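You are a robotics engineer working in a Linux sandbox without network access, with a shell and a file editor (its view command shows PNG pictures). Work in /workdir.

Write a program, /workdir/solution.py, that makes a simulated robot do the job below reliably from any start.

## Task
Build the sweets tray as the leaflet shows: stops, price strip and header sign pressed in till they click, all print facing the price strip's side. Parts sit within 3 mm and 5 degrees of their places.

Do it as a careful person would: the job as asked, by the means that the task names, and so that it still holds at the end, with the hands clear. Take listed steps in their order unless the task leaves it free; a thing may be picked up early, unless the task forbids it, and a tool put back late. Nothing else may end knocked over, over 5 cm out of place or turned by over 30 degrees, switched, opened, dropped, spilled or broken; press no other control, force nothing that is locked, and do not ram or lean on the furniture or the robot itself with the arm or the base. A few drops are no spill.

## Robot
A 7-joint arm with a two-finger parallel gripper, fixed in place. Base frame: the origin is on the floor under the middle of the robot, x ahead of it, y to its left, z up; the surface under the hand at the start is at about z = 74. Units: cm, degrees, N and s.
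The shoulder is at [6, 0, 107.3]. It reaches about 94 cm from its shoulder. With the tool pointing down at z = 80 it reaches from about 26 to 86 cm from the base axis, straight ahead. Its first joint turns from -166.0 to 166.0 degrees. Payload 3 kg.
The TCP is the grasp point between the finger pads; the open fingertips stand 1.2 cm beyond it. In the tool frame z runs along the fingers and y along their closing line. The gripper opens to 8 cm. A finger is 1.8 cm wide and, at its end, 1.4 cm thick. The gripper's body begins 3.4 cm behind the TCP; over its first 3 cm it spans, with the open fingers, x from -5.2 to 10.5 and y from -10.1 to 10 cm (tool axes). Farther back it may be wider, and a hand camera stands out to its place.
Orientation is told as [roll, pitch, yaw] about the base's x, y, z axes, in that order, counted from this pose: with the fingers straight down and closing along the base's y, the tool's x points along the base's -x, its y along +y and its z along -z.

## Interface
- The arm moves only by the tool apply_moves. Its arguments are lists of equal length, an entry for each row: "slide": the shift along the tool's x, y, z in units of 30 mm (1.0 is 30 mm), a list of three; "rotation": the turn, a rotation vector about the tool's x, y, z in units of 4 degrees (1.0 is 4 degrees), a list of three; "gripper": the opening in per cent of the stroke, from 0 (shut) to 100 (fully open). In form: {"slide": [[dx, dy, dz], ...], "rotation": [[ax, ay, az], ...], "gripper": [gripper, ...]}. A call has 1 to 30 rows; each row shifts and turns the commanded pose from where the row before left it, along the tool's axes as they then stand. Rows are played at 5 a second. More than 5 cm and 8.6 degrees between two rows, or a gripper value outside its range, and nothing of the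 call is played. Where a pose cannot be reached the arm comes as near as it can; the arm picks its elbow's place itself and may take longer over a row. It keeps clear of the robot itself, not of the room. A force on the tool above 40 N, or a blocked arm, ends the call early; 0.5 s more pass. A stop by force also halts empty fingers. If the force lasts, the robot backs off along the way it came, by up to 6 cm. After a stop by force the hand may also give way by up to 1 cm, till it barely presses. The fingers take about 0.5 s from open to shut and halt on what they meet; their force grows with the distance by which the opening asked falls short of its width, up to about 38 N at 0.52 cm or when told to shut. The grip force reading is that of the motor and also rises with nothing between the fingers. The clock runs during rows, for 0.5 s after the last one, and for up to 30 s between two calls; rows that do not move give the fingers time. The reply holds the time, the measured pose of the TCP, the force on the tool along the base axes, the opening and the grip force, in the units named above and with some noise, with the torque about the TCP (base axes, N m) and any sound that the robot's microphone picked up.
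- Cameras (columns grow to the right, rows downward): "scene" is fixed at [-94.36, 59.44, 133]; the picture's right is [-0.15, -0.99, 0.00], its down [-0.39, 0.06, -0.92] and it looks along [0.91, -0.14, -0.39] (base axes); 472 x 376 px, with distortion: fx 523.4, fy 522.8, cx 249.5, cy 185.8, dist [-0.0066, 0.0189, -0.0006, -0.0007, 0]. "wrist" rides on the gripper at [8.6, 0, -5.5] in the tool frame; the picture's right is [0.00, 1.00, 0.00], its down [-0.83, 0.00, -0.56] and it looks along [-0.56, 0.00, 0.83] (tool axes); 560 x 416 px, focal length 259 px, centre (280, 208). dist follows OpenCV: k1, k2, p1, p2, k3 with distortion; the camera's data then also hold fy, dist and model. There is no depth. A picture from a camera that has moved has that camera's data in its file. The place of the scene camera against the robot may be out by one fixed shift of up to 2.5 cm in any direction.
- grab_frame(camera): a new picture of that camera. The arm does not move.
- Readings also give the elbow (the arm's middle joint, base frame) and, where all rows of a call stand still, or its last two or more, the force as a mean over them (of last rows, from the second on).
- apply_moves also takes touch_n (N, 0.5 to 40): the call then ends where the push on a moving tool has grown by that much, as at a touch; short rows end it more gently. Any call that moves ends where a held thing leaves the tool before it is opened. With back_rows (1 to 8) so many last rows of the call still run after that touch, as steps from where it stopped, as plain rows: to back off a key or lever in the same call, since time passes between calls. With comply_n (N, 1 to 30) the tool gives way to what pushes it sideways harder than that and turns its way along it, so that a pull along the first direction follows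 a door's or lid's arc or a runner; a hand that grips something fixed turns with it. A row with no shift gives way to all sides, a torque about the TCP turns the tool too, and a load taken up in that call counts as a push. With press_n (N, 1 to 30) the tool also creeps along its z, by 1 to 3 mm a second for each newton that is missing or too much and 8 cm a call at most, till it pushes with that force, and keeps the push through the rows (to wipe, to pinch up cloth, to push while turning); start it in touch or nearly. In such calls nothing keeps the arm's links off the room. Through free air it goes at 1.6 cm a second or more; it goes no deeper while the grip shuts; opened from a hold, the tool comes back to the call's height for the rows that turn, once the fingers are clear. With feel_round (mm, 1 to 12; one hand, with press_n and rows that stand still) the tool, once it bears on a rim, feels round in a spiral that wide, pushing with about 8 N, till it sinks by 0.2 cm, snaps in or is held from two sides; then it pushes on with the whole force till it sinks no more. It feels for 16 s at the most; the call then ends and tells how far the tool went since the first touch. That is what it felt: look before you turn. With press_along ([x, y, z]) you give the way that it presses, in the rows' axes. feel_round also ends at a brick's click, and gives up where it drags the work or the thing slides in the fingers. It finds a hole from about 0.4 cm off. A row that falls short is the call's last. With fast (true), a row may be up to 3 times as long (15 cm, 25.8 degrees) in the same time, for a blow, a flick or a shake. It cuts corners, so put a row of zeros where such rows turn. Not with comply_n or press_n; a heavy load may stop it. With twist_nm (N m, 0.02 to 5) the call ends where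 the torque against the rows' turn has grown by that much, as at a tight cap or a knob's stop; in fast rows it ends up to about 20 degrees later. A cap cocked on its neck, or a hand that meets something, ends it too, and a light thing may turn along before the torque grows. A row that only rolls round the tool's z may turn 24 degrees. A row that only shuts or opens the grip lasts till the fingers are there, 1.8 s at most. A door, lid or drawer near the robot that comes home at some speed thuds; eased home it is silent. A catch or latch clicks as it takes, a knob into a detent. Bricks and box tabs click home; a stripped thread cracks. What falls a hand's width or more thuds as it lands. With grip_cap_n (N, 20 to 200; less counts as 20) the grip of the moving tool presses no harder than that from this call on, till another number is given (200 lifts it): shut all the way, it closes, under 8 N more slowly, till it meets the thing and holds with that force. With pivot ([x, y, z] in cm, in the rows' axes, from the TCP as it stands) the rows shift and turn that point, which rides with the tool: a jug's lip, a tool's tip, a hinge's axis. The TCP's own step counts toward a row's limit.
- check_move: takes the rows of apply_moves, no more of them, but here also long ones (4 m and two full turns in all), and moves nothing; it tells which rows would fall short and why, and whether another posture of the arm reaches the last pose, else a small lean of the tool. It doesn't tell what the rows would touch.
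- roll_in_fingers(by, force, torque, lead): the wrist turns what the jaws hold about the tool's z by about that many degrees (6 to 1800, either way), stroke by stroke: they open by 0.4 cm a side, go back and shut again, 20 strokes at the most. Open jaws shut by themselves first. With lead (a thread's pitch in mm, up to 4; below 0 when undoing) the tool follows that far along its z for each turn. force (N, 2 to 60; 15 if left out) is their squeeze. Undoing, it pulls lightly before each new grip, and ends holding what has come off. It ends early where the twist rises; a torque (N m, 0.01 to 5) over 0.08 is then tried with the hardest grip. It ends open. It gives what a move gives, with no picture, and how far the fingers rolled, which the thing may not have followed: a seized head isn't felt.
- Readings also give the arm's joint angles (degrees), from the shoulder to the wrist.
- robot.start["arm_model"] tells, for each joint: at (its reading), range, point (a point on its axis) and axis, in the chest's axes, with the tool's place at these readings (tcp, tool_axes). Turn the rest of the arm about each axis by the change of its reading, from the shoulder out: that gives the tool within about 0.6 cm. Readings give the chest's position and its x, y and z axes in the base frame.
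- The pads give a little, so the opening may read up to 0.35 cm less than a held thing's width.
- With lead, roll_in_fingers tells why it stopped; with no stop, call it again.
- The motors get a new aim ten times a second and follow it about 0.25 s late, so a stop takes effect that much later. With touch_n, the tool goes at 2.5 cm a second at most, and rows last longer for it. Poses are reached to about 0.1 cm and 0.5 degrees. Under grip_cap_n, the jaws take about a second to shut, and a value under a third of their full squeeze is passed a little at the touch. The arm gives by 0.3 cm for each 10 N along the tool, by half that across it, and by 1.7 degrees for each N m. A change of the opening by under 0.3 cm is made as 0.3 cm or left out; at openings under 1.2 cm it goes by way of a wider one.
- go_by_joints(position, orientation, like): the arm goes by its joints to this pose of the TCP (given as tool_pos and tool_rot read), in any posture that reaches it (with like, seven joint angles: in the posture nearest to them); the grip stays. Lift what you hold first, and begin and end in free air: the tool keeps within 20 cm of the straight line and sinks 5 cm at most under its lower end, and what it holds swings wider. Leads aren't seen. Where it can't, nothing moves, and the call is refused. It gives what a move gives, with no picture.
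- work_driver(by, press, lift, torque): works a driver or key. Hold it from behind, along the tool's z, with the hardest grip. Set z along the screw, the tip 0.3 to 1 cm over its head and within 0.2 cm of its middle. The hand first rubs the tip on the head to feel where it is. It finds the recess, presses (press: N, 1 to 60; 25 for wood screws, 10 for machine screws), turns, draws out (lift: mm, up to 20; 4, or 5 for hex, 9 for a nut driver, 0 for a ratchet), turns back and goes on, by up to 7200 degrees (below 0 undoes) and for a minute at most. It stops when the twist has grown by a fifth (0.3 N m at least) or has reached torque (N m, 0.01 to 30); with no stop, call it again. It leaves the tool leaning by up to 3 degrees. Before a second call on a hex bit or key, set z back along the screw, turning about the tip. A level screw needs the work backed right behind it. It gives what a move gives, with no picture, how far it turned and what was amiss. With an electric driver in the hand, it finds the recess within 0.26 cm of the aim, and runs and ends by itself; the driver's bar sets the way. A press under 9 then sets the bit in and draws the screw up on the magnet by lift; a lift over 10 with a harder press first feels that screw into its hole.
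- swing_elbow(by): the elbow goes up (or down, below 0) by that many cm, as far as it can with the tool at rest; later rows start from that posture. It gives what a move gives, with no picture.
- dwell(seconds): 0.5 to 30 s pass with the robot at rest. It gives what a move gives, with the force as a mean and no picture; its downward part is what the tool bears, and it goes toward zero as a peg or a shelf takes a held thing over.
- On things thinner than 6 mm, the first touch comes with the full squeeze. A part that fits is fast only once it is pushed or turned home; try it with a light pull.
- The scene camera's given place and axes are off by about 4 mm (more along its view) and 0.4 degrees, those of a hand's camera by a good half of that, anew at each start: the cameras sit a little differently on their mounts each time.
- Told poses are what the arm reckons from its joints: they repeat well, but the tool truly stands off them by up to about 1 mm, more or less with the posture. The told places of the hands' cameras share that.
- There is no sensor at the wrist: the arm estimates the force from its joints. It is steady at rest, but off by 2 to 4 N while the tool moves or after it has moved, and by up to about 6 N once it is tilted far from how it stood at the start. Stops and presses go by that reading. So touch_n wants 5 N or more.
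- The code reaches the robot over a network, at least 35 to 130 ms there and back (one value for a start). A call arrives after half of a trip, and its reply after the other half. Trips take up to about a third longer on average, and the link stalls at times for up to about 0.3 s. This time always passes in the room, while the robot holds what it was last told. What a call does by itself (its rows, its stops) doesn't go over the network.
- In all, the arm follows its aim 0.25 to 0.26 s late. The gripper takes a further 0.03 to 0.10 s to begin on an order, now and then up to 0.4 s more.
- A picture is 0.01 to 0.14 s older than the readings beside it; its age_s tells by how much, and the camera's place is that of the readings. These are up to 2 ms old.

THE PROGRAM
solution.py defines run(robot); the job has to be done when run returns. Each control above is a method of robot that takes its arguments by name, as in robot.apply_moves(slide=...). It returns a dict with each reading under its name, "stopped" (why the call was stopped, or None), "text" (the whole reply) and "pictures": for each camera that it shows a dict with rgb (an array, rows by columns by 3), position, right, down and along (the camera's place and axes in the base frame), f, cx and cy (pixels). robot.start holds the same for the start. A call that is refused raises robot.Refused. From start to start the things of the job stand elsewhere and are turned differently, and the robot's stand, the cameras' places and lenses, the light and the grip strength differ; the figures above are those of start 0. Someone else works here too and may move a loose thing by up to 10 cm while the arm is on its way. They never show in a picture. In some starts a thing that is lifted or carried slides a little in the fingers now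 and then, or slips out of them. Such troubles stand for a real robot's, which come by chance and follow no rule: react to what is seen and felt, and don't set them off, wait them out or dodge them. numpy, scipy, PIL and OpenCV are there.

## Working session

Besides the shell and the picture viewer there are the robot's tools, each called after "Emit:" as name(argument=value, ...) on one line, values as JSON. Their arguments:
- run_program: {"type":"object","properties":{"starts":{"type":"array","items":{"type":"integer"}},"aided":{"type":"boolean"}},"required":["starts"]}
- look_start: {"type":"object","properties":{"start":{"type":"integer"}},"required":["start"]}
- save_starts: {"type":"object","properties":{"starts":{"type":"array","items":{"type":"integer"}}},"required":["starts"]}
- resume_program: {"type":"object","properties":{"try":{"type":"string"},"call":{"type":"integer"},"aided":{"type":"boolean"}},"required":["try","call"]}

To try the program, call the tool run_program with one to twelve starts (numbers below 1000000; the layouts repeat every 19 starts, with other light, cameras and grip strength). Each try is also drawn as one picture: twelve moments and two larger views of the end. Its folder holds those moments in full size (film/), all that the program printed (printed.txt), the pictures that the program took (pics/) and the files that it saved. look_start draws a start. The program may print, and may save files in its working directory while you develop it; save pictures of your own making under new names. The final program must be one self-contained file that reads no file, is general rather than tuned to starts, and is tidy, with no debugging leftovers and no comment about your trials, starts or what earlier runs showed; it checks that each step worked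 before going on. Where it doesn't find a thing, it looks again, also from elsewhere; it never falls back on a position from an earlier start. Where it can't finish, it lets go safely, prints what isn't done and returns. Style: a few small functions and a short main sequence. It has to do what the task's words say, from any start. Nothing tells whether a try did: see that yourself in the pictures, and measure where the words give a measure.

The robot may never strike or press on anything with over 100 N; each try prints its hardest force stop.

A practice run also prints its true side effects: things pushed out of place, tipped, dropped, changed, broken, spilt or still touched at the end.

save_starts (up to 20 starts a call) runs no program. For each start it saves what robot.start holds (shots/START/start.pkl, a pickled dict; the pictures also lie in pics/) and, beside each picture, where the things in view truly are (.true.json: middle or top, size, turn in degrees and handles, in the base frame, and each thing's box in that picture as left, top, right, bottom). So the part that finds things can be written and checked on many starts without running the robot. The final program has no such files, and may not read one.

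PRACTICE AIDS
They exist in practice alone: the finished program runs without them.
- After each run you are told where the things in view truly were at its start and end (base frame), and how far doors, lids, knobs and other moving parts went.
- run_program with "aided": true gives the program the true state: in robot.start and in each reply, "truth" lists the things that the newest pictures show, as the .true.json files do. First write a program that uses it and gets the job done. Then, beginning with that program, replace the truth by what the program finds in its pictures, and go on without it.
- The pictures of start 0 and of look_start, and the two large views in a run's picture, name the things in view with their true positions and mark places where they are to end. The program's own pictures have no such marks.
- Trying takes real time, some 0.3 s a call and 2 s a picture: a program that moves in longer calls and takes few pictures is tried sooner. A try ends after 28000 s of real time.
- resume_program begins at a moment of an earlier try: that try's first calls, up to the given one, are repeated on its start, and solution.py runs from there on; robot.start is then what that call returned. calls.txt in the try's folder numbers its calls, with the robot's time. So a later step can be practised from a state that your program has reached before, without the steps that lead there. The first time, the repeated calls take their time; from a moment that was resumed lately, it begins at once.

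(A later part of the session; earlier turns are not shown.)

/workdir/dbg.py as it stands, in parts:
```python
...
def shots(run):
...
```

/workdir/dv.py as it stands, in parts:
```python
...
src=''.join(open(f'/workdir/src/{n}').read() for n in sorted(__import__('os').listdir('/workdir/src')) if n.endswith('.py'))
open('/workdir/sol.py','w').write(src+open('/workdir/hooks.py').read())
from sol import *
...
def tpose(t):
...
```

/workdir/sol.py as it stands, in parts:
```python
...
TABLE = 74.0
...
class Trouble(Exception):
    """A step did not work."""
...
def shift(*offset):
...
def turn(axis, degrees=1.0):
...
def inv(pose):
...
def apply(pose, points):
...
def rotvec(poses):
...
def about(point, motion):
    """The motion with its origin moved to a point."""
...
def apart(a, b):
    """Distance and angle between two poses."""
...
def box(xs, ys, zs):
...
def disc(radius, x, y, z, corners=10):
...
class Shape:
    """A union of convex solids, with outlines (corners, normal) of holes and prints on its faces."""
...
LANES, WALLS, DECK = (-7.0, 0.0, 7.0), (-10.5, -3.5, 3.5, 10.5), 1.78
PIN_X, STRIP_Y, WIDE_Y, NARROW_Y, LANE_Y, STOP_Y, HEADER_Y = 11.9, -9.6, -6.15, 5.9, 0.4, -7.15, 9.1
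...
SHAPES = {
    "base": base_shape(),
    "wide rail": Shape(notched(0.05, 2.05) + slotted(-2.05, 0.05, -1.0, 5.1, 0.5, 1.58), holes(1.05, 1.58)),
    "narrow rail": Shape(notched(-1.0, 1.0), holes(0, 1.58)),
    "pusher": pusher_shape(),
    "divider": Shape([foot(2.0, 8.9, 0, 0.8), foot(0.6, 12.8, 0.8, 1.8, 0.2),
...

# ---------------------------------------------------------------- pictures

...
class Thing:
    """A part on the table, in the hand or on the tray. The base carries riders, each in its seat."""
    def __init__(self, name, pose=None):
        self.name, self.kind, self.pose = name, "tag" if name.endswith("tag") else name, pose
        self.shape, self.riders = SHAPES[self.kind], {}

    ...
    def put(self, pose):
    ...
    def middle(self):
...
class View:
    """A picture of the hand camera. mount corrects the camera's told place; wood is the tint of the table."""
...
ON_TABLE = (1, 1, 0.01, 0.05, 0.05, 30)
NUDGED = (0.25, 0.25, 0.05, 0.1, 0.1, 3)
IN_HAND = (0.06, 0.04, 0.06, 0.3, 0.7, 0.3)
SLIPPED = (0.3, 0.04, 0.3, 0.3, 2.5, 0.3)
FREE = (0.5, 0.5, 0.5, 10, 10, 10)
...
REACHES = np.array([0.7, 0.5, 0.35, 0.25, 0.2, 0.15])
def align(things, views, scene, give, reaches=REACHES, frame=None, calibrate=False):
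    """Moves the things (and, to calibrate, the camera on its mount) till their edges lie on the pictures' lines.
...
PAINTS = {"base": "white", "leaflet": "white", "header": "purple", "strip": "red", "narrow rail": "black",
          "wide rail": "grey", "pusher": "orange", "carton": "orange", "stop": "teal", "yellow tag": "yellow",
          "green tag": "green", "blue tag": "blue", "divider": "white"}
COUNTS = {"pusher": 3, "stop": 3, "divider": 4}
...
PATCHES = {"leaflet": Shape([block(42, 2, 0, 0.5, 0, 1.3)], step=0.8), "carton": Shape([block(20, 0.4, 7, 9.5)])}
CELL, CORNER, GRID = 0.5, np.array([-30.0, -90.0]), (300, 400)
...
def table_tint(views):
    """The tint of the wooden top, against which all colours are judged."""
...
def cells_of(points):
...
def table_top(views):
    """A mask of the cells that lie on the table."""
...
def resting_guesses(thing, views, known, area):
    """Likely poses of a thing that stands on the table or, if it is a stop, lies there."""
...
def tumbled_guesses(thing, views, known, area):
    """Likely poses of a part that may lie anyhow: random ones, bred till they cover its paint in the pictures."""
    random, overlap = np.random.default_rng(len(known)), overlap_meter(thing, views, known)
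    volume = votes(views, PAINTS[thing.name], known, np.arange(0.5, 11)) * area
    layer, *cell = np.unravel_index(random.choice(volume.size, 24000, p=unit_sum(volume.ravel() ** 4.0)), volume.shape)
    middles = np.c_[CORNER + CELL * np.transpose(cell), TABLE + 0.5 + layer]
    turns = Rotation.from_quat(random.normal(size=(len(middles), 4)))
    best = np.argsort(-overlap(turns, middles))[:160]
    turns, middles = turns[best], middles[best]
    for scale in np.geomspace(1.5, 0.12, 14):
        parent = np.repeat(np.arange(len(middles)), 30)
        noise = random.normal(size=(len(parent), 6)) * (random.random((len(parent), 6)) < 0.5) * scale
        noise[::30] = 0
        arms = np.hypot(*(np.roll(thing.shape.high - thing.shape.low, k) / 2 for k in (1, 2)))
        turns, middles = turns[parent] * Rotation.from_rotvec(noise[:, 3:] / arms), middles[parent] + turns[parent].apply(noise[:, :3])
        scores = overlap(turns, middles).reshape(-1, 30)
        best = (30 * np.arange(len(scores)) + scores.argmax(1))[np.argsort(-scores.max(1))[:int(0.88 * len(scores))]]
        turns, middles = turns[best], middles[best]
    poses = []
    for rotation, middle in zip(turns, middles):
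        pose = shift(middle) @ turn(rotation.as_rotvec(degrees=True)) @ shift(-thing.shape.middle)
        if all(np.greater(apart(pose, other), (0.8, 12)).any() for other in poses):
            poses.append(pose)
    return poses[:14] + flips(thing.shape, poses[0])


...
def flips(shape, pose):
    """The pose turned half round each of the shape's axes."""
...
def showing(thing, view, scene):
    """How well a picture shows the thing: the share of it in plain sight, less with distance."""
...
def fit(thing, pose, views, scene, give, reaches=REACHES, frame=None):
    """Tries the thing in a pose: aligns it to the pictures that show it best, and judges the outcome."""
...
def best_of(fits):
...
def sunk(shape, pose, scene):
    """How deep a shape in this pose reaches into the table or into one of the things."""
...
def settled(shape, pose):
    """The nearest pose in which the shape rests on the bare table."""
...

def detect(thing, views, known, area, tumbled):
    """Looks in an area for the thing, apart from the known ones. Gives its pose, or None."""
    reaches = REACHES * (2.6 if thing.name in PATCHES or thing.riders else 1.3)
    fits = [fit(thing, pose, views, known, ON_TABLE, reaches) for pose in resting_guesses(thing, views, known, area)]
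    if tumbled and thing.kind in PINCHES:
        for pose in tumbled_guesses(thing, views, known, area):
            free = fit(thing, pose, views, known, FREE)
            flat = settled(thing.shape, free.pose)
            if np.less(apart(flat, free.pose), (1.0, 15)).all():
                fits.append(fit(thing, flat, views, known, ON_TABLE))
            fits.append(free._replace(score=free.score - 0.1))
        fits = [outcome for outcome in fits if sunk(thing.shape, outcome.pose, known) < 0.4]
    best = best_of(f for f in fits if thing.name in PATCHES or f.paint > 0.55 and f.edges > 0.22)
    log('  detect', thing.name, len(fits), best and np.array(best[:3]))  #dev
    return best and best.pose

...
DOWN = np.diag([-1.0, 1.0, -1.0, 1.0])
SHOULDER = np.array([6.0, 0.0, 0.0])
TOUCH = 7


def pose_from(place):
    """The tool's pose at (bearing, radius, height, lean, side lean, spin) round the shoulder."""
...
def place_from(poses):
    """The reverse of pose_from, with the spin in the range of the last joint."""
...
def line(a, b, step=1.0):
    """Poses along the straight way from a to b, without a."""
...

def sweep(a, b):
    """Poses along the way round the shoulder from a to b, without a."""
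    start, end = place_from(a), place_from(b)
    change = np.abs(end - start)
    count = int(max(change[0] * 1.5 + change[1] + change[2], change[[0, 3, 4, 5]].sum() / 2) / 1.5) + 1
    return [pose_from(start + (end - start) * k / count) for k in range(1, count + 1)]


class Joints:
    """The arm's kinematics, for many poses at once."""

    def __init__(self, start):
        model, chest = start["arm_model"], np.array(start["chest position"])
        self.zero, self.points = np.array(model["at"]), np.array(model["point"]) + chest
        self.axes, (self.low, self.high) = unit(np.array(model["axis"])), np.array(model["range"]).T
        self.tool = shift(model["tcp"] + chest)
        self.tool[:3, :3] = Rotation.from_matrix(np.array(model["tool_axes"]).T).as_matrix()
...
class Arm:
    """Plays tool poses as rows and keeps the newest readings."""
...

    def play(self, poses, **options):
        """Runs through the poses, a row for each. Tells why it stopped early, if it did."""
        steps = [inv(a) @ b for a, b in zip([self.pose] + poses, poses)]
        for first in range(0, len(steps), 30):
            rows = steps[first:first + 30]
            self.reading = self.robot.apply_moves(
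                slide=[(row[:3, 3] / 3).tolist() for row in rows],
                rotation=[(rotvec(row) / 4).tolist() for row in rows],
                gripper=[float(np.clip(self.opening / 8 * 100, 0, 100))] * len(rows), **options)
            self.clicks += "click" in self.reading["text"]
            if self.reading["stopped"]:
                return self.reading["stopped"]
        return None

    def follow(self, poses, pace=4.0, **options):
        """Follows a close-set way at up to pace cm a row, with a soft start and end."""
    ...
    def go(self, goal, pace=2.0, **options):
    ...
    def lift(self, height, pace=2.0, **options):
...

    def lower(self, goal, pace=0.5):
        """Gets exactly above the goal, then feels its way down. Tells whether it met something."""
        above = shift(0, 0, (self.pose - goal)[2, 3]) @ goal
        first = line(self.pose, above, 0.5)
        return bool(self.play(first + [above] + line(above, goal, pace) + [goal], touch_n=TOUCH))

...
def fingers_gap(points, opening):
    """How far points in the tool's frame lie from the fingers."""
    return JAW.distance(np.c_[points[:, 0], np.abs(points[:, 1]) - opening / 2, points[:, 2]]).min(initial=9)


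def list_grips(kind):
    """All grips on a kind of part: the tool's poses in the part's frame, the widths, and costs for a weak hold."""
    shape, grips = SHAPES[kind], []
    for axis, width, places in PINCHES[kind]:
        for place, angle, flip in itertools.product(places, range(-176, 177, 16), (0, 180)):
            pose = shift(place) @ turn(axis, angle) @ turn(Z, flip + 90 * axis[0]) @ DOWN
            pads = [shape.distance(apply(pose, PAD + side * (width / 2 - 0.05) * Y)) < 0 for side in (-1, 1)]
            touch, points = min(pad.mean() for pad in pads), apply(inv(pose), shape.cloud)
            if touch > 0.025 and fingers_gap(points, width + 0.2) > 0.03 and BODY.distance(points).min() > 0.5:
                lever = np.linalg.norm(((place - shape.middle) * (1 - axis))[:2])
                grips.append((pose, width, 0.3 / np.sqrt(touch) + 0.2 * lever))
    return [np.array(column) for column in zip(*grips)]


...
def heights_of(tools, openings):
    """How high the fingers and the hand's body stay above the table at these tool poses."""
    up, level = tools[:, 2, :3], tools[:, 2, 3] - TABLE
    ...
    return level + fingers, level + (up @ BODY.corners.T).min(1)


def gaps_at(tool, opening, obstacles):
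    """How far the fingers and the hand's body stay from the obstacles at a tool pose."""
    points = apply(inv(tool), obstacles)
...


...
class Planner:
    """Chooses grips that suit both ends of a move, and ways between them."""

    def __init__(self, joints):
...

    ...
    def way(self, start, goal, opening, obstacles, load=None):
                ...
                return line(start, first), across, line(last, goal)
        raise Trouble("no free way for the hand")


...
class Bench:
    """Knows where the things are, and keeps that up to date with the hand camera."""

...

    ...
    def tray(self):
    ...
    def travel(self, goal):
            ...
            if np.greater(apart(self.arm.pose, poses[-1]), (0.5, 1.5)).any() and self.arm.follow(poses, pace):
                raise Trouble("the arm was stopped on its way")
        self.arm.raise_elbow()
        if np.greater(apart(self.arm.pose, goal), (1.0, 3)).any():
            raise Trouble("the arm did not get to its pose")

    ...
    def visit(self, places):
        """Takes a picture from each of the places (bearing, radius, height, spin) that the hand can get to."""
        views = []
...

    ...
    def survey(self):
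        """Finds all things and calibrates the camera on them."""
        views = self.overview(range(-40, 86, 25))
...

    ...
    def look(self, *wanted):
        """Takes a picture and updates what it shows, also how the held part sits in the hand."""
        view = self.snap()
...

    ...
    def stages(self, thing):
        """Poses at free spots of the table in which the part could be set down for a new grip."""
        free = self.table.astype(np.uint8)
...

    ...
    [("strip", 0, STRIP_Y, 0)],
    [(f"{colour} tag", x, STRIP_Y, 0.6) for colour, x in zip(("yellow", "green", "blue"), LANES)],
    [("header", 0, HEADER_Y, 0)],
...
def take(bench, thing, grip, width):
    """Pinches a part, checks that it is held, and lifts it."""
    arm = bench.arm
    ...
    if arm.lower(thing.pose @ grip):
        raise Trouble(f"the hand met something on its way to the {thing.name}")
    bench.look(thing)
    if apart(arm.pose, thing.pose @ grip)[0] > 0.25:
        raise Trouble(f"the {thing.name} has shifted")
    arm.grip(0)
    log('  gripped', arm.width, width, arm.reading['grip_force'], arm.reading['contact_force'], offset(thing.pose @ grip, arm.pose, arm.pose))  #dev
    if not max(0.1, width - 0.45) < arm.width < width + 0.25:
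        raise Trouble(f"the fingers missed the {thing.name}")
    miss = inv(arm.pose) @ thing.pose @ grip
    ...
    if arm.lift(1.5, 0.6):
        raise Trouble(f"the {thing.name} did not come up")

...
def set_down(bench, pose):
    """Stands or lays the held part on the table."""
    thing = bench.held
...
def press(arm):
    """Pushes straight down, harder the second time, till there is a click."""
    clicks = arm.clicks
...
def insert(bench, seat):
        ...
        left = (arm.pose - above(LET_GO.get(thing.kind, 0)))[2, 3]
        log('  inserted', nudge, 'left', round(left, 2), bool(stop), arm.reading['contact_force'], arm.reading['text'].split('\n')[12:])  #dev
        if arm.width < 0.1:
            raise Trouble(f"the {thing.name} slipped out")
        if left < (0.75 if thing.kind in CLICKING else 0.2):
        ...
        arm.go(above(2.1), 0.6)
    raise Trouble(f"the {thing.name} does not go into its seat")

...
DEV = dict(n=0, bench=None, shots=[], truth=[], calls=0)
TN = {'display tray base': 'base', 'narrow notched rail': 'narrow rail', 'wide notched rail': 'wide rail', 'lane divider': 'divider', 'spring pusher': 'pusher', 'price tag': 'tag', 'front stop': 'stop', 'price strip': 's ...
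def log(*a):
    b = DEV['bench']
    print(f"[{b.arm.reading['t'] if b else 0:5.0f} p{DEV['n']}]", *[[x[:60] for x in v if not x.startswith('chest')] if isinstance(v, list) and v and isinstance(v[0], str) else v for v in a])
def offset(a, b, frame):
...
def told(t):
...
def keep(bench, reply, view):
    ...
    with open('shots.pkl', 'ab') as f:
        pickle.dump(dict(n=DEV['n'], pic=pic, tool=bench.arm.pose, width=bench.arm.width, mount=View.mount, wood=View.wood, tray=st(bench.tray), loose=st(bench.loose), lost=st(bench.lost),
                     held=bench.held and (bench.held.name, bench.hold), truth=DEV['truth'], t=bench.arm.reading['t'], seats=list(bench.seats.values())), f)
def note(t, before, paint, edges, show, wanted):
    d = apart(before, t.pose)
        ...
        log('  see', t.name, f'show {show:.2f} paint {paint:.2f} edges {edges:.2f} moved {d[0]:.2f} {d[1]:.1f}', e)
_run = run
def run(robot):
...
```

```bash
cd /workdir && python - <<'E'
p='src/c_arm.py';s=open(p).read()
s=s.replace('''TOUCH = 7
''','''TOUCH, FIRM = 7, 15
''')
a=s.index('def sweep(a, b):');b=s.index('class Joints:')
s=s[:a]+'''def sweep(a, b, inward):
    """Poses along the way round the shoulder from a to b, bent inward by so many cm."""
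    start, end = place_from(a), place_from(b)
    change = np.abs(end - start)
    length = max(np.hypot(change[0] * 1.3, change[1] + 2.5 * abs(inward)), change[[0, 3, 4, 5]].sum() / 2)
    return np.array([pose_from(start + (end - start) * part - [0, inward * np.sin(np.pi * part), 0, 0, 0, 0])
                     for part in np.linspace(0, 1, int(length / STRIDE) + 2)])


'''+s[b:]
s=s.replace('''TOUCH, FIRM = 7, 15
''','''TOUCH, FIRM = 7, 15
STRIDE = 1.5
''')
s=s.replace('''    def play(self, poses, **options):''','''    def call(self, control, **arguments):
        try:
            self.reading = getattr(self.robot, control)(**arguments)
        except self.robot.Refused as refusal:
            raise Trouble(f"{control} was refused: {refusal}")
        self.clicks += any(sound in self.reading["text"].partition("heard")[2] for sound in ("snap", "click"))

    def play(self, poses, **options):''')
s=s.replace('''            self.reading = self.robot.apply_moves(
                slide=[(row[:3, 3] / 3).tolist() for row in rows],
                rotation=[(rotvec(row) / 4).tolist() for row in rows],
                gripper=[float(np.clip(self.opening / 8 * 100, 0, 100))] * len(rows), **options)
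            self.clicks += "click" in self.reading["text"]
''','''            self.call("apply_moves", slide=[(row[:3, 3] / 3).tolist() for row in rows],
                      rotation=[(rotvec(row) / 4).tolist() for row in rows],
                      gripper=[float(np.clip(self.opening / 8 * 100, 0, 100))] * len(rows), **options)
''')
a=s.index('    def lower(self, goal')
s=s[:a]+'''    def feel(self, waypoints, pace=0.5, touch=TOUCH):
        """Feels its way through the poses, with a rest at each. Tells whether it met something."""
        rows = [row for a, b in zip([self.pose] + waypoints, waypoints) for row in line(a, b, pace) + [b]]
        return bool(self.play(rows, touch_n=touch))

    def lower(self, goal, *onward, **options):
        """Gets exactly above the goal, then feels its way down to it and onward."""
        return self.feel([shift(0, 0, (self.pose - goal)[2, 3]) @ goal, goal, *onward], **options)

    def feel_round(self):
        """Searches for a slot with the held part, which bears on its rim."""
        self.play([self.pose] * 4, press_n=FIRM, feel_round=3, press_along=(-self.pose[2, :3]).tolist())
        log('  feel round', self.reading['contact_force'], self.reading['text'].split('\\n')[12:])  #dev

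    def ease(self):
        """Takes a downward push off the tool."""
        if self.reading["contact_force"][2] > TOUCH:
            self.lift(0.03 * self.reading["contact_force"][2], 0.3)

    def grip(self, opening):
        self.opening = opening
        self.play([self.pose] * 3)

    def raise_elbow(self):
        """Undoes the sideways drift of the elbow."""
        if abs(self.reading["joint angles"][2]) > 15:
            self.call("swing_elbow", by=20)
'''
open(p,'w').write(s)
E
cat > src/d_plan.py <<'E'


# ---------------------------------------------------------------- grips and room for the hand

TIP = box((-0.95, 0.95), (0, 1.4), (-0.45, 1.22))
STEM = np.r_[box((-0.95, 0.95), (0, 1.4), [-0.45]), box((-1.05, 1.05), (0, 2.55), (-2.2, -3.5))]
CAMERA = np.array([[x, y, z] for x, z in ((9.56, -4.9), (10.96, -6.9), (7.5, -6.2), (9.0, -8.6)) for y in (-2, 2)])
BODY = Shape([np.r_[box((-2.0, 2.0), (-9.4, 9.4), [-3.4]), box((-2.3, 2.3), (-10.1, 10.1), [-4.3]),
                    box((-3.2, 3.2), (-10.3, 10.3), (-7, -10.5))],
              CAMERA, box((0, 9), (-1.2, 1.2), (-7, -9)), box((-5.3, 0), (-2.5, 2.5), (-4.5, -10.5)),
              np.r_[disc(5.2, 0, 0, -10.5), disc(5.6, 0, 0, -26)]], step=2.0)
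JAW = Shape([TIP, STEM], step=1.0)
PAD = box(np.linspace(-0.9, 0.9, 10), [0], np.linspace(-0.5, 1.2, 10))
BACK = shift(0, 0, -6.5)


def mirrored(places, axis):
    return np.unique(np.r_[places, np.multiply(places, 1 - 2 * axis)] + 0.0, axis=0)


# Where each part can be pinched: the closing axis, the width there, and places for the TCP.
PINCHES = {
    "wide rail": [(Y, 4.1, mirrored(box((2.2, 4.8, 9.2, 11.9), [0], (1.6, 2.0, -0.3)), X)),
                  (Z, 1.58, mirrored(box((2.2, 11.9), (-1.5, 1.5), [0.79]), X))],
    "narrow rail": [(Y, 2.0, mirrored(box((2.2, 4.8, 9.2, 11.9), [0], (2.0, -0.3)), X)),
                    (Z, 1.58, mirrored(box((2.2, 11.9), (-0.9, 0.9), [0.79]), X))],
    "strip": [(Y, 2.2, mirrored(box((0, 3.5, 7, 12.1), [0], (2.1, 2.35, -0.2)), X)),
              (Z, 1.78, mirrored(box((3.5, 11.9), (-0.8, 0.8), [0.89]), X))],
    "pusher": [(Y, 0.54, box((-1, 0, 1), [3.0], [5.15])), (X, 3.95, box([0], [3.0], (3.2, 4.6))),
               (X, 2.4, np.r_[box([0], (-5.3, -3, -1, 5.6), [1.9]), box([0], (-5.3, 0), [0.5])]),
               (Z, 1.7, box((-0.8, 0.8), (-3.5, -0.5), [0.85]))],
    "divider": [(X, 0.3, mirrored(box([0], (0, 2, 4, 5.4), (4.2, 5.3)), Y)),
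                (Z, 0.8, box((-1.93, -1.65, 1.65, 1.93), (-3.3, 0, 3.3), [0.4]))],
    "stop": [(Y, 0.33, box((-1.5, 0, 1.5), [0], [3.6])),
             (X, 5.0, mirrored([[0, 1.33, 3.2], [0, 0.87, 1.0], [0, 1.12, 1.0], [0, 1.26, 2.2], [0, 0, 3.3]], Y))],
    "tag": [(X, 4.6, box([0], (-1.1, 0, 1.1), (0.6, 1.8, 3.2))), (Y, 1.2, box((-1.3, 0, 1.3), [0], (0.6, 1.8, 3.0))),
            (Z, 3.6, box((-1.2, 0, 1.2), (-1.1, 1.1), [1.8]))],
    "header": [(Y, 0.42, np.r_[box((-5, -2.5, 0, 2.5, 5), [0], [9.4]), box((-5.3, 5.3), [0], (4.5, 7))]),
               (Z, 1.4, box((-4.8, 0, 4.8), (-1.85, -1.55, 1.55, 1.85), [0.7]))],
}
SYMMETRIC = ("narrow rail", "divider", "stop", "strip")
NEVER = 1e3
Grips = collections.namedtuple("Grips", "poses widths weakness")
Move = collections.namedtuple("Move", "cost thing grip skew goal")


def fingers_gap(points, opening):
    """How far points in the tool's frame lie from the fingers."""
    return JAW.distance(np.c_[points[:, 0], np.abs(points[:, 1]) - opening / 2, points[:, 2]]).min(initial=9)


def list_grips(kind):
    """All grips on a kind of part: the tool's poses in the part's frame, the widths, and costs for a weak hold."""
    shape, grips = SHAPES[kind], []
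    for axis, width, places in PINCHES[kind]:
        across = turn(np.cross(Y, axis), 90) @ DOWN
        for place, angle in itertools.product(places, range(-176 + 10 * int(axis[2]), 180, 16)):
            for pose in (shift(place) @ turn(axis, angle) @ across @ turn(Z, flip) for flip in (0, 180)):
                pads = [shape.distance(apply(pose, PAD + side * (width / 2 - 0.05) * Y)) < 0 for side in (-1, 1)]
                touch, points = min(pad.mean() for pad in pads), apply(inv(pose), shape.cloud)
                if touch > 0.025 and fingers_gap(points, width + 0.2) > 0.03 and BODY.distance(points).min() > 0.5:
                    lever = np.linalg.norm(((place - shape.middle) * (1 - axis))[:2])
                    grips.append((pose, width, 0.3 / np.sqrt(touch) + 0.2 * lever))
    return Grips(*map(np.array, zip(*grips)))


def skewed(tools, skew):
    """The tool poses turned about the vertical through their TCPs."""
    turned = turn(Z, skew) @ tools
    turned[..., :3, 3] = tools[..., :3, 3]
    return turned


def cloud_of(things):
    return np.concatenate([apply(thing.pose, thing.shape.cloud) for thing in things] + [np.zeros((0, 3))])


def near(points, centre, reach):
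    return points[((points - centre) ** 2).sum(1) < reach ** 2]


def heights_of(tools, openings):
    """How high the fingers and the hand's body stay above the table at these tool poses."""
    up, level = tools[:, 2, :3], tools[:, 2, 3] - TABLE
    fingers = (np.c_[up[:, 0], -np.abs(up[:, 1]), up[:, 2]] @ JAW.corners.T).min(1) - np.abs(up[:, 1]) * openings / 2
    return level + fingers, level + (up @ BODY.corners.T).min(1)


def gaps_at(tool, opening, obstacles):
    """How far the fingers and the hand's body stay from the obstacles at a tool pose."""
    points = apply(inv(tool), obstacles)
    points = points[((points > BODY.low - 2) & (points < np.r_[BODY.high[:2], 1.3] + 2)).all(1)]
    return fingers_gap(near(points, 0, opening / 2 + 6), opening), BODY.distance(points).min(initial=9)


def covered_up(shape, pose, obstacles, depth=0.2):
    """Whether an obstacle is in the way of a part that rises from this pose."""
    points = near(obstacles, apply(pose, shape.middle), shape.radius + 5)
    return any(shape.distance(apply(inv(pose), points - rise * Z)).min(initial=9) < -depth for rise in (0.7, 1.5, 3, 5))


def least_opening(width, skew=0):
    return np.clip(width + (3.2 if skew else 0.6), 1.3, 8.0)


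def terrain(obstacles, margin):
    """The height of the table and the obstacles on it over each cell, widened by the margin."""
    heights = np.full(GRID, TABLE, np.float32)
    np.maximum.at(heights, cells_of(obstacles), obstacles[:, 2])
    return cv2.dilate(heights, cv2.getStructuringElement(cv2.MORPH_ELLIPSE, (2 * round(margin / CELL) + 1,) * 2))


class Planner:
    """Chooses grips that suit both ends of a move, and ways between them."""

    def __init__(self, joints):
        self.joints = joints
        self.grips = {kind: list_grips(kind) for kind in PINCHES}

    def costs(self, tools, openings, obstacles):
        """What each tool pose costs: its lean, and want of room and of reach; NEVER if it cannot be."""
        costs, openings = np.full(len(tools), NEVER), np.broadcast_to(openings, len(tools))
        lean, tilt = np.degrees(np.arccos(np.clip(-tools[:, 2, 2], -1, 1))), np.abs(tools[:, 2, 1])
        fingers, body = heights_of(tools, openings)
        index = np.flatnonzero((lean < 70) & (tilt < 0.75) & (fingers > 0.08) & (body > 0.35))
        if len(index):
            slack = self.joints.slack(np.r_[tools[index], shift(0, 0, 9) @ tools[index]]).reshape(2, -1).min(0)
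            for k, slack in zip(index[slack > 0], slack[slack > 0]):
                points = near(obstacles, tools[k, :3, 3], 30)
                beside, above = gaps_at(tools[k], openings[k], points)
                if beside > 0.08 and above > 0.35 and min(gaps_at(tools[k] @ BACK, openings[k], points)) > 0.08:
                    costs[k] = (lean[k] / 25 + max(0, 15 - slack) / 8 + 4 * max(0, 0.7 - beside) + max(0, 1.5 - above))
        return costs

    def grip_costs(self, thing, pose, others, skew=0):
        """What each grip costs on the thing in this pose. Fingers that come askew turn the part as they shut."""
        grips, obstacles = self.grips[thing.kind], cloud_of(others + [thing] * bool(skew))
        if covered_up(thing.shape, pose, cloud_of(t for t in others if not t.seated and t.name != "base")):
            return np.full(len(grips.poses), NEVER)
        tools = skewed(pose @ grips.poses, skew)
        costs = self.costs(tools, least_opening(grips.widths, skew), obstacles) + grips.weakness + abs(skew) / 10
        for k in np.flatnonzero(costs < NEVER) if skew else ():
            costs[k] += NEVER * covered_up(thing.shape, tools[k] @ inv(grips.poses[k]), cloud_of(others), -0.2)
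        return costs

    def first_move(self, thing, goals, stages, others, skews=(0,)):
        """The first move of the cheapest way to one of the goals, by the stages if need be."""
        picks = np.array([self.grip_costs(thing, thing.pose, others, skew) for skew in skews])
        if picks.min() >= NEVER or not goals:
            return Move(NEVER, thing, None, 0, None)
        table = np.array([self.grip_costs(thing, pose, others) for pose in goals + stages])
        hops = np.array([(row + table).min(1) + 3 for row in table])
        rest = np.where(np.arange(len(table)) < len(goals), 0, NEVER)
        for _ in range(3):
            rest = np.minimum(rest, (hops + rest).min(1))
        total = picks.min(0) + table + rest[:, None] + 3
        goal, grip = np.unravel_index(total.argmin(), total.shape)
        return Move(total.min(), thing, grip, skews[picks[:, grip].argmin()], (goals + stages)[goal])

    def way(self, start, goal, opening, obstacles, table, load=None):
        """A free way round the shoulder that ends as low over the goal as is safe.

        A load, given by its points in the tool's frame, is kept low and over bare table where it can be.
        """
        margin, floor, slope = (2.2, TABLE + 13, 0.2) if load is None else (1.5, TABLE, 0.7)
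        ground, jaw = terrain(obstacles, margin), JAW.cloud + opening / 2 * Y
        carried = np.r_[jaw, jaw * [1, -1, 1]] if load is None else np.r_[jaw, jaw * [1, -1, 1], load]
        ways = []
        for inward in (0, 7, -7, 14, -14, 22):
            tools = sweep(start, goal, inward)
            needs = []
            for points in (carried, BODY.cloud):
                points = points @ tools[:, :3, :3].swapaxes(1, 2) + tools[:, None, :3, 3] * [1, 1, 0]
                needs.append((ground[cells_of(points)] - points[..., 2]).max(1) + margin)
            need = np.max(needs, 0)
            end = max(need[-1], goal[2, 3])
            need[0], need[-1] = max(need[0], start[2, 3]), end
            need[1:-1] = need[1:-1].clip(floor)
            run = np.abs(np.subtract.outer(*[np.arange(len(tools))] * 2)) * STRIDE
            tools[:, 2, 3] = (need - slope * (run - 2.5).clip(0)).max(1)
            cost = len(tools) + 0.15 * (tools[:, 2, 3] - TABLE).sum()
            if load is not None:
                below = cells_of(tools[:, :3, :3] @ load.mean(0) + tools[:, :3, 3])
                cost += (terrain(obstacles, 4)[below] > TABLE).sum() + 8 * (~table[below]).sum()
            ways.append((cost, tools, shift(0, 0, end - goal[2, 3]) @ goal))
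        for _, tools, end in sorted(ways, key=lambda way: way[0]):
            if self.joints.slack(np.r_[tools[1::2], [end]]).min() > -1:
                return line(start, tools[0]), list(tools[1:]), line(tools[-1], end)
        raise Trouble("no free way for the hand")
E
cat > src/e_bench.py <<'E'


# ---------------------------------------------------------------- keeping track of the table

# The leaflet's steps: for each part its name, its seat's x and y on the base, and its height over the deck.
STEPS = [
    [("wide rail", 0, WIDE_Y, 0), ("narrow rail", 0, NARROW_Y, 0)],
    [("pusher", x, LANE_Y, 0) for x in LANES],
    [("divider", x, LANE_Y, 0) for x in WALLS],
    [("stop", x, STOP_Y, 0.5) for x in LANES],
    [("strip", 0, STRIP_Y, 0)],
    [(f"{colour} tag", x, STRIP_Y, 0.8) for colour, x in zip(("yellow", "green", "blue"), LANES)],
    [("header", 0, HEADER_Y, 0)],
]
CLICKING = ("stop", "strip", "header")
POINTS = np.moveaxis(np.indices(GRID), 0, -1) * CELL + CORNER
RADII = np.linalg.norm(POINTS - SHOULDER[:2], axis=-1)


def seats_of(place):
    """The poses on the base that fill a place."""
    name, x, y, height = place
    return [shift(x, y, DECK + height) @ turn(Z, angle) for angle in ((0, 180) if name in SYMMETRIC else (0,))]


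def along_table(thing, pose):
    """The pose nearest to the given one that the thing can get to by sliding and turning on the table."""
    slide = (apply(pose, thing.shape.middle) - thing.middle) * [1, 1, 0]
    return shift(slide) @ about(thing.middle, turn(Z, rotvec(pose @ inv(thing.pose))[2])) @ thing.pose


def borne_out(outcome):
    return outcome.paint + outcome.edges > 1.0 and outcome.edges > 0.35


class Bench:
    """Knows where the things are, and keeps that up to date with the hand camera."""

    def __init__(self, robot):
        self.arm, self.planner = Arm(robot), Planner(Joints(robot.start))
        self.lost = [Thing(name) for name in PAINTS for _ in range(COUNTS.get(name, 1))]
        self.base, self.loose, self.sought, self.table = self.lost[0], [], set(), None
        self.held = self.hold = self.first_hold = None

    def things(self, *but):
        return [thing for thing in self.base.group * (self.base not in self.lost) + self.loose if thing not in but]

    def obstacles(self):
        """Points of all things, also of lost ones where they were last."""
        return cloud_of(self.things() + [part for t in self.lost if t.pose is not None for part in t.group])

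    def open(self, places):
        return [place for place in places if place not in [part.seated for part in self.base.riders]]

    def seat(self, thing, place, seat):
        self.forget(thing)
        self.base.riders[thing], thing.seated, thing.pose = seat, place, self.base.pose @ seat

    def forget(self, thing):
        self.lost, self.loose = ([other for other in group if other is not thing] for group in (self.lost, self.loose))
        self.base.riders.pop(thing, None)
        self.sought.discard(thing)
        thing.seated = None

    def lose(self, thing):
        log('LOST', thing.name)  #dev
        self.forget(thing)
        self.lost.append(thing)

    def found(self, thing, pose):
        """Notes where a thing is; a part that sits in an open seat counts as seated."""
        self.forget(thing)
        thing.put(pose)
        self.loose += [thing] * (thing is not self.base)
        for place, seat in self.open_seats(thing):
            if np.less(apart(self.base.pose @ seat, pose), (0.35, 4)).all():
                self.seat(thing, place, seat)
        log('  found', thing.name, told(thing), thing.seated, wrong(thing))  #dev

    def open_seats(self, thing):
        places = self.open(sum(STEPS, [])) if self.base not in self.lost else []
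        return [(place, seat) for place in places if place[0] == thing.name for seat in seats_of(place)]

    def travel(self, goal):
        """Brings the hand to the goal, or as low over it as is safe."""
        load = self.held and apply(self.hold, self.held.shape.cloud[::2])
        up, across, down = self.planner.way(self.arm.pose, goal, self.arm.opening, self.obstacles(), self.table, load)
        log('travel', np.round(place_from(goal)), 'top', round(max(p[2, 3] for p in across) - TABLE, 1), 'end', round(down[-1][2, 3] - goal[2, 3], 1))  #dev
        for poses, pace in ((up, 2.5), (across, 3.5 if self.held else 4.8), (down, 2.5)):
            if np.greater(apart(self.arm.pose, poses[-1]), (0.6, 1.5)).any() and self.arm.follow(poses, pace):
                raise Trouble("the arm was stopped on its way")
        self.arm.raise_elbow()
        if np.greater(apart(self.arm.pose, down[-1]), (1.0, 3)).any():
            raise Trouble("the arm did not get to its pose")

    def snap(self):
        reply = self.arm.robot.grab_frame(camera="wrist")
        view = View(reply["pictures"]["wrist"], self.arm.pose, self.arm.width)
        keep(self, reply, view)  #dev
        return view

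    def visit(self, places):
        """Takes a picture from each of the places (bearing, radius, height, spin) that the hand can get to."""
        views = []
        for bearing, radius, height, spin in places:
            goal = pose_from([bearing, radius, height, 0, 0, spin])
            if self.planner.joints.slack([goal])[0] > 0:
                self.travel(goal)
                views.append(self.snap())
        return views

    def overview(self, bearings):
        bearings = sorted(bearings, reverse=bool(place_from(self.arm.pose)[0] > np.mean(bearings)))
        return self.visit([(b, 36, 112, 0) for b in bearings] + [(b, 58, 110, 0) for b in bearings[::-1]])

    def circle(self, point, height):
        """Pictures of a point from four sides."""
        bearing, radius = place_from(shift(point) @ DOWN)[:2]
        spins = sorted((-80, 0, 80, 170), reverse=bool(place_from(self.arm.pose)[5] > 45))
        return self.visit([(bearing, np.clip(radius - 2, 34, 76 - 0.3 * (height - 88)), height, spin) for spin in spins])

    def detect(self, thing, views, area, tumbled=True):
        """Looks for a thing in the pictures, and notes it as found or lost."""
        hints = [self.base.pose @ seat for _, seat in self.open_seats(thing)] + [thing.pose] * (thing.pose is not None)
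        area = area & self.table & ((RADII < 100) | (thing.name == "carton"))
        pose = detect(thing, views, self.things(thing), area, hints if tumbled and thing.kind in PINCHES else None)
        if pose is not None:
            self.found(thing, pose)
        elif thing not in self.lost:
            self.lose(thing)

    def survey(self):
        """Finds all things and calibrates the camera on them."""
        views = self.overview(range(-40, 86, 25))
        View.wood = table_tint(views)
        self.table = table_top(views)
        for thing in self.lost[:]:
            self.detect(thing, views, True, tumbled=False)
        if self.base not in self.lost:
            views += self.circle(self.base.middle, 96)
        parts = [thing for thing in self.things() if thing.name not in PATCHES]
        align(parts, views, self.things(), ON_TABLE, np.r_[REACHES, REACHES[3:]], calibrate=True)
        log('mount', View.mount[:3, 3], rotvec(View.mount))  #dev

    def inspect(self, thing):
        """Finds out from close by, and from all sides, just how a part lies."""
        views = self.circle(thing.middle, thing.middle[2] + 13)
        self.track(views, but=thing)
        self.detect(thing, views, np.linalg.norm(POINTS - thing.middle[:2], axis=-1) < thing.shape.radius + 4)

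    def search(self, needed):
        """Looks for the parts that are newly lost or needed now: round where each was last, then everywhere."""
        for thing in [t for t in self.lost if t.name in needed or t.name not in PATCHES and t not in self.sought]:
            for wide in (False, True):
                if thing in self.lost and (wide or thing.pose is not None):
                    views = self.overview(range(-78, 123, 25)) if wide else self.circle(thing.middle, 102)
                    self.track(views)
                    self.detect(thing, views, wide or np.linalg.norm(POINTS - thing.middle[:2], axis=-1) < 25)
                    if thing in self.loose:
                        self.inspect(thing)
            self.sought.update([thing] * (thing in self.lost))

    def track(self, views, wanted=None, but=None):
        """Updates the things that show well in the pictures; those that are gone count as lost."""
        for thing in self.things(but, *self.base.riders):
            scene = self.things(thing) + [self.held] * bool(self.held)
            good = [view for view in views if showing(thing, view, scene + [thing]) > (0.06 if thing is wanted else 0.25)]
            if good and thing.name not in PATCHES:
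                outcome = fit(thing, thing.pose, good, scene, NUDGED)
                note(thing, outcome, showing(thing, good[0], scene + [thing]), thing is wanted)  #dev
                if borne_out(outcome):
                    thing.put(along_table(thing, outcome.pose))
                elif outcome.paint + outcome.edges < (0.95 if thing is wanted else 0.75):
                    self.lose(thing)

    def watch_load(self, view):
        """Fits the held part to the picture, and looks further if it seems to have slid in the fingers."""
        tool, scene, held = self.arm.pose, self.things(), self.held

        def attempt(drop, angle, give, handicap):
            start = shift(0, 0, -drop) @ tool @ turn(Y, angle) @ self.first_hold
            outcome = fit(held, start, [view], scene, give, REACHES[2:], tool)
            return outcome._replace(score=outcome.score - handicap - 0.01 * apart(outcome.pose, tool @ self.first_hold)[1])

        best = first = attempt(0, 0, IN_HAND, 0)
        if best.edges < 0.85:
            best = best_of([best] + [attempt(drop, 0, IN_HAND, 0.2) for drop in np.arange(0.2, 1.7, 0.2)])
        if best.score < 2.1 or best.edges < 0.55:
            angles = np.arange(-8, 9) * 20 / max(held.shape.radius, 5)
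            best = best_of([best] + [attempt(drop, angle, SLIPPED, 0.45) for drop in (0, 0.6) for angle in angles])
        log('  in hand', offset(tool @ self.first_hold, best.pose, tool), np.array(first[:3]), ('SLID', np.array(best[:3])) if best is not first else '', 'w', self.arm.width, wrong(held, best.pose))  #dev
        held.pose, self.hold = best.pose, inv(tool) @ best.pose
        if best is not first:
            self.first_hold = self.hold

    def look(self, wanted=None):
        """Takes a picture and updates what it shows, also how the held part sits in the hand."""
        view = self.snap()
        if self.held:
            self.watch_load(view)
        self.track([view], wanted)
        if wanted in self.lost:
            raise Trouble(f"the {wanted.name} is not where it was")
        return view

    def check(self, part, views):
        """Whether the pictures show a seated part in its seat."""
        outcome = fit(part, part.pose, views, self.things(part), NUDGED)
        log('  check', part.name, offset(part.pose, outcome.pose, part.pose), np.array(outcome[:3]))  #dev
        return borne_out(outcome) and np.less(apart(outcome.pose, part.pose), (0.3, 4)).all()

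    def stages(self, thing, rests):
        """Poses at free spots of the table in which the part could be set down."""
        free = np.ones(GRID, np.uint8)
        free[cells_of(self.obstacles())] = 0
        inside = cv2.distanceTransform(self.table.astype(np.uint8), cv2.DIST_L2, 3) * CELL
        room = np.minimum(cv2.distanceTransform(free, cv2.DIST_L2, 3) * CELL, 2 * (inside - 2)) - thing.shape.radius
        merit = (np.minimum(room, 11) - 0.3 * np.maximum(np.abs(RADII - 58) - 10, 0)
                 - 0.06 * np.linalg.norm(POINTS - thing.middle[:2], axis=-1))
        merit[(room < 1.5) | (np.abs(RADII - 56) > 18)] = -NEVER
        poses = []
        for _ in range(2):
            if merit.max() > -NEVER:
                spot = POINTS[np.unravel_index(merit.argmax(), GRID)]
                merit[np.linalg.norm(POINTS - spot, axis=-1) < 20] = -NEVER
                poses += [shift(spot, TABLE) @ turn(Z, yaw) @ rest for yaw in range(0, 360, 45) for rest in rests]
        return poses
E
cat > src/f_skills.py <<'E'


# ---------------------------------------------------------------- handling the parts

SKEWS = (-58, -40, -22, -11, 11, 22, 40, 58)
# The strip is let go on its pins, as the fingers find no room lower down.
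LET_GO = {"strip": 0.9}


def widest_opening(bench, thing, tool, least):
    """As wide an opening for the approach as there is room for."""
    obstacles = cloud_of(bench.things(thing))
    return max([least] + [opening for opening in np.minimum(least + np.array([0.4, 0.8, 1.4]), 8.0)
                          if gaps_at(tool, opening, obstacles)[0] > 0.3 and heights_of(tool[None], opening)[0] > 0.08])


def take(bench, move):
    """Pinches a part, checks that it is held, and lifts it."""
    arm, thing = bench.arm, move.thing
    grip, width, _ = (column[move.grip] for column in bench.planner.grips[thing.kind])

    def goal():
        return skewed(thing.pose @ grip, move.skew)

    arm.opening = widest_opening(bench, thing, goal(), least_opening(width, move.skew))
    bench.travel(goal() @ BACK)
    bench.look(thing)
    if arm.lower(goal() @ BACK, goal()):
        raise Trouble(f"the hand met something on its way to the {thing.name}")
    bench.look(thing)
    off = apart(arm.pose, goal())[0]
    if off > 0.6 or off > 0.17 and arm.feel([goal()]):
        raise Trouble(f"the {thing.name} has shifted")
    arm.grip(0)
    log('  gripped', arm.width, width, arm.reading['grip_force'], arm.reading['contact_force'], offset(goal(), arm.pose, arm.pose))  #dev
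    square = width - 0.45 < arm.width < width + 0.25
    if arm.width < 0.1 or not (square or move.skew):
        bench.lose(thing)
        raise Trouble(f"the fingers missed the {thing.name}")
    miss = inv(arm.pose) @ goal()
    hold = shift(miss[:3, 3] * [1, 0, 1]) @ turn(Y, rotvec(miss)[1]) @ inv(grip) if square else inv(arm.pose) @ thing.pose
    bench.forget(thing)
    bench.held, bench.hold, bench.first_hold = thing, hold, hold
    if arm.lift(1.5, 0.6):
        raise Trouble(f"the {thing.name} did not come up")
    if move.skew:
        put_down(bench)
        bench.inspect(thing)


def let_go(bench):
    """Opens the fingers a little and draws them back."""
    arm = bench.arm
    bench.held = None
    arm.ease()
    arm.grip(least_opening(arm.width + 0.1))
    arm.go(arm.pose @ BACK)


def set_down(bench, pose):
    """Stands or lays the held part on the table."""
    thing = bench.held
    bench.travel(shift(0, 0, 2.5) @ pose @ inv(bench.hold))
    bench.look()
    stop = bench.arm.lower(shift(0, 0, -0.1) @ pose @ inv(bench.hold), pace=0.3)
    log('  set down', stop, bench.arm.reading['contact_force'], (bench.arm.pose @ bench.hold - pose)[2, 3].round(2))  #dev
    let_go(bench)
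    bench.found(thing, pose)
    bench.look(thing)


def put_down(bench):
    """Puts the held part on a free spot, turning it as little as may be."""
    thing, arm = bench.held, bench.arm
    now = thing.pose = arm.pose @ bench.hold
    poses = np.array(bench.stages(thing, thing.shape.rests)).reshape(-1, 4, 4)
    costs = bench.planner.costs(poses @ inv(bench.hold), least_opening(arm.width), bench.obstacles())
    costs += 6 * (1 - poses[:, 2, :3] @ now[2, :3]) + [apart(pose, now)[1] / 180 for pose in poses]
    if costs.min(initial=NEVER) >= NEVER:
        raise Trouble(f"no spot for the {thing.name}")
    set_down(bench, poses[costs.argmin()])


def press(arm):
    """Pushes straight down, harder the second time, till there is a click."""
    clicks = arm.clicks
    for force in (22, 33):
        if arm.clicks == clicks:
            z = arm.pose[2, 3]  #dev
            arm.lift(-1.0 - 0.03 * force, 0.15, touch_n=force)
            log('  press', force, round(arm.pose[2, 3] - z, 2), arm.reading['contact_force'], arm.reading['text'].split('\n')[12:])  #dev
            arm.ease()
    return arm.clicks > clicks


def insert(bench, seat):
    """Lowers the held part into its seat on the tray. Gives how far above it the hand has stopped."""
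    arm, thing = bench.arm, bench.held

    def above(height):
        return shift(0, 0, height) @ bench.base.pose @ seat @ inv(bench.hold)

    def look():
        bench.look(bench.base)
        if bench.planner.costs(above(depth)[None], arm.width, cloud_of(bench.things()))[0] >= NEVER:
            log('  no room?', offset(bench.first_hold, bench.hold, np.eye(4)))  #dev
            if np.greater(apart(planned, bench.hold), (0.25, 3)).any():
                raise Trouble(f"the {thing.name} has slid too far in the fingers")

    depth, planned = LET_GO.get(thing.kind, 0), bench.hold
    bench.travel(above(3.8))
    look()
    arm.lower(above(2.3))
    for _ in range(2):
        look()
        stop = arm.lower(above(depth - 0.15), pace=0.25, touch=FIRM)
        log('  inserted', 'left', round((arm.pose - above(depth))[2, 3], 2), bool(stop), arm.reading['contact_force'], arm.reading['text'].split('\n')[12:])  #dev
        if arm.width > 0.1 and (arm.pose - above(depth))[2, 3] > 0.45:
            arm.feel_round()
            log('  then left', round((arm.pose - above(depth))[2, 3], 2))  #dev
        left = (arm.pose - above(depth))[2, 3]
        if arm.width < 0.1:
            raise Trouble(f"the {thing.name} slipped out")
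        if left < 0.72:
            return left
        arm.go(above(2.3), 0.6)
    raise Trouble(f"the {thing.name} does not go into its seat")


def seat_part(bench, place, seat):
    """Sets the held part in, presses it if it is to click, and makes sure that it sits."""
    arm, thing, clicks = bench.arm, bench.held, bench.arm.clicks
    left = insert(bench, seat)
    if thing.kind in CLICKING and thing.kind not in LET_GO:
        thing.clicked = arm.clicks > clicks or press(arm)
    let_go(bench)
    bench.seat(thing, place, seat)
    sits = bench.check(thing, [bench.look()]) and left < 0.35
    if not sits and not thing.clicked:
        bench.forget(thing)
        bench.inspect(thing)


def press_home(bench, thing):
    """Presses a seated part in with the shut fingertips, at its middle and then near its ends."""
    arm = bench.arm
    arm.opening = 0
    for x in (0, -0.78, 0.78):
        def tools():
            top = thing.pose @ shift(x * thing.shape.high[0], 0, thing.shape.high[2] + TIP[:, 2].max())
            return np.array([top @ turn(Z, spin) @ DOWN for spin in (90, -90)])
        side = bench.planner.costs(shift(0, 0, 0.4) @ tools(), 0, bench.obstacles()).argmin()
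        bench.travel(shift(0, 0, 4) @ tools()[side])
        bench.look(bench.base)
        clicks = arm.clicks
        arm.lower(tools()[side], pace=0.3)
        thing.clicked = arm.clicks > clicks or press(arm)
        log('  top', round((arm.pose - tools()[side])[2, 3], 2))  #dev
        arm.lift(6)
        if thing.clicked:
            return
    thing.clicked = bench.check(thing, bench.circle(thing.middle, 92))
    print(f"The {thing.name} was pressed hard, but no click was heard.")
    if not thing.clicked:
        bench.lose(thing)


def recover(bench):
    """Frees the hand after a step that failed."""
    arm = bench.arm
    if bench.held and arm.width > 0.1:
        try:
            return put_down(bench)
        except Trouble as trouble:
            log('TROUBLE in recover', trouble)  #dev
            if bench.held and arm.width > 0.1:
                arm.lower(shift(0, 0, TABLE - arm.pose[2, 3]) @ arm.pose)
    if bench.held:
        bench.held.pose = arm.pose @ bench.hold
        bench.lose(bench.held)
    if bench.held or arm.pose[2, 3] < TABLE + 12:
        let_go(bench)


# ---------------------------------------------------------------- the order of the work

def goals_for(bench, place):
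    return [shift(0, 0, LET_GO.get(place[0], 0)) @ bench.base.pose @ seat for seat in seats_of(place)]


def best_move(bench, pairs, skews):
    """The cheapest move of a part towards its place: straight there, or else by setting it down for a new grip."""
    for level, limit in enumerate((7, 30, NEVER)):
        moves = []
        for thing, place in pairs:
            rests = thing.shape.rests
            rests = ([], [r for r in rests if max(r[2, 2], r[2, :3] @ thing.pose[2, :3]) > 0.95], rests)[level]
            move = bench.planner.first_move(thing, goals_for(bench, place), bench.stages(thing, rests), bench.things(thing), skews)
            moves.append((move, place))
        move, place = min(moves, key=lambda pair: pair[0].cost)
        if move.cost < limit:
            return move, place
    return None


def clearing_move(bench, thing, place, skews):
    """A move that takes a neighbour out of the way of a part or of its place, if that helps."""
    def free(*gone):
        others = bench.things(thing, *gone)
        return (any(bench.planner.grip_costs(thing, thing.pose, others, skew).min() < NEVER for skew in skews)
                and any(bench.planner.grip_costs(thing, goal, others).min() < NEVER for goal in goals))

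    def distance(other):
        return min(thing.shape.distance(apply(inv(pose), cloud_of([other]))).min() for pose in [thing.pose] + goals)

    goals = goals_for(bench, place)
    neighbours = sorted((t for t in bench.loose if t is not thing and t.kind in PINCHES), key=distance)[:4]
    if not free() and free(*neighbours):
        groups = (group for count in (1, 2, 3, 4) for group in itertools.combinations(neighbours, count) if free(*group))
        for other in itertools.chain.from_iterable(groups):
            rests = [r for r in other.shape.rests if r[2, :3] @ settled(other.shape, other.pose)[2, :3] > 0.95]
            move = bench.planner.first_move(other, bench.stages(other, rests), [], bench.things(other))
            if move.cost < NEVER:
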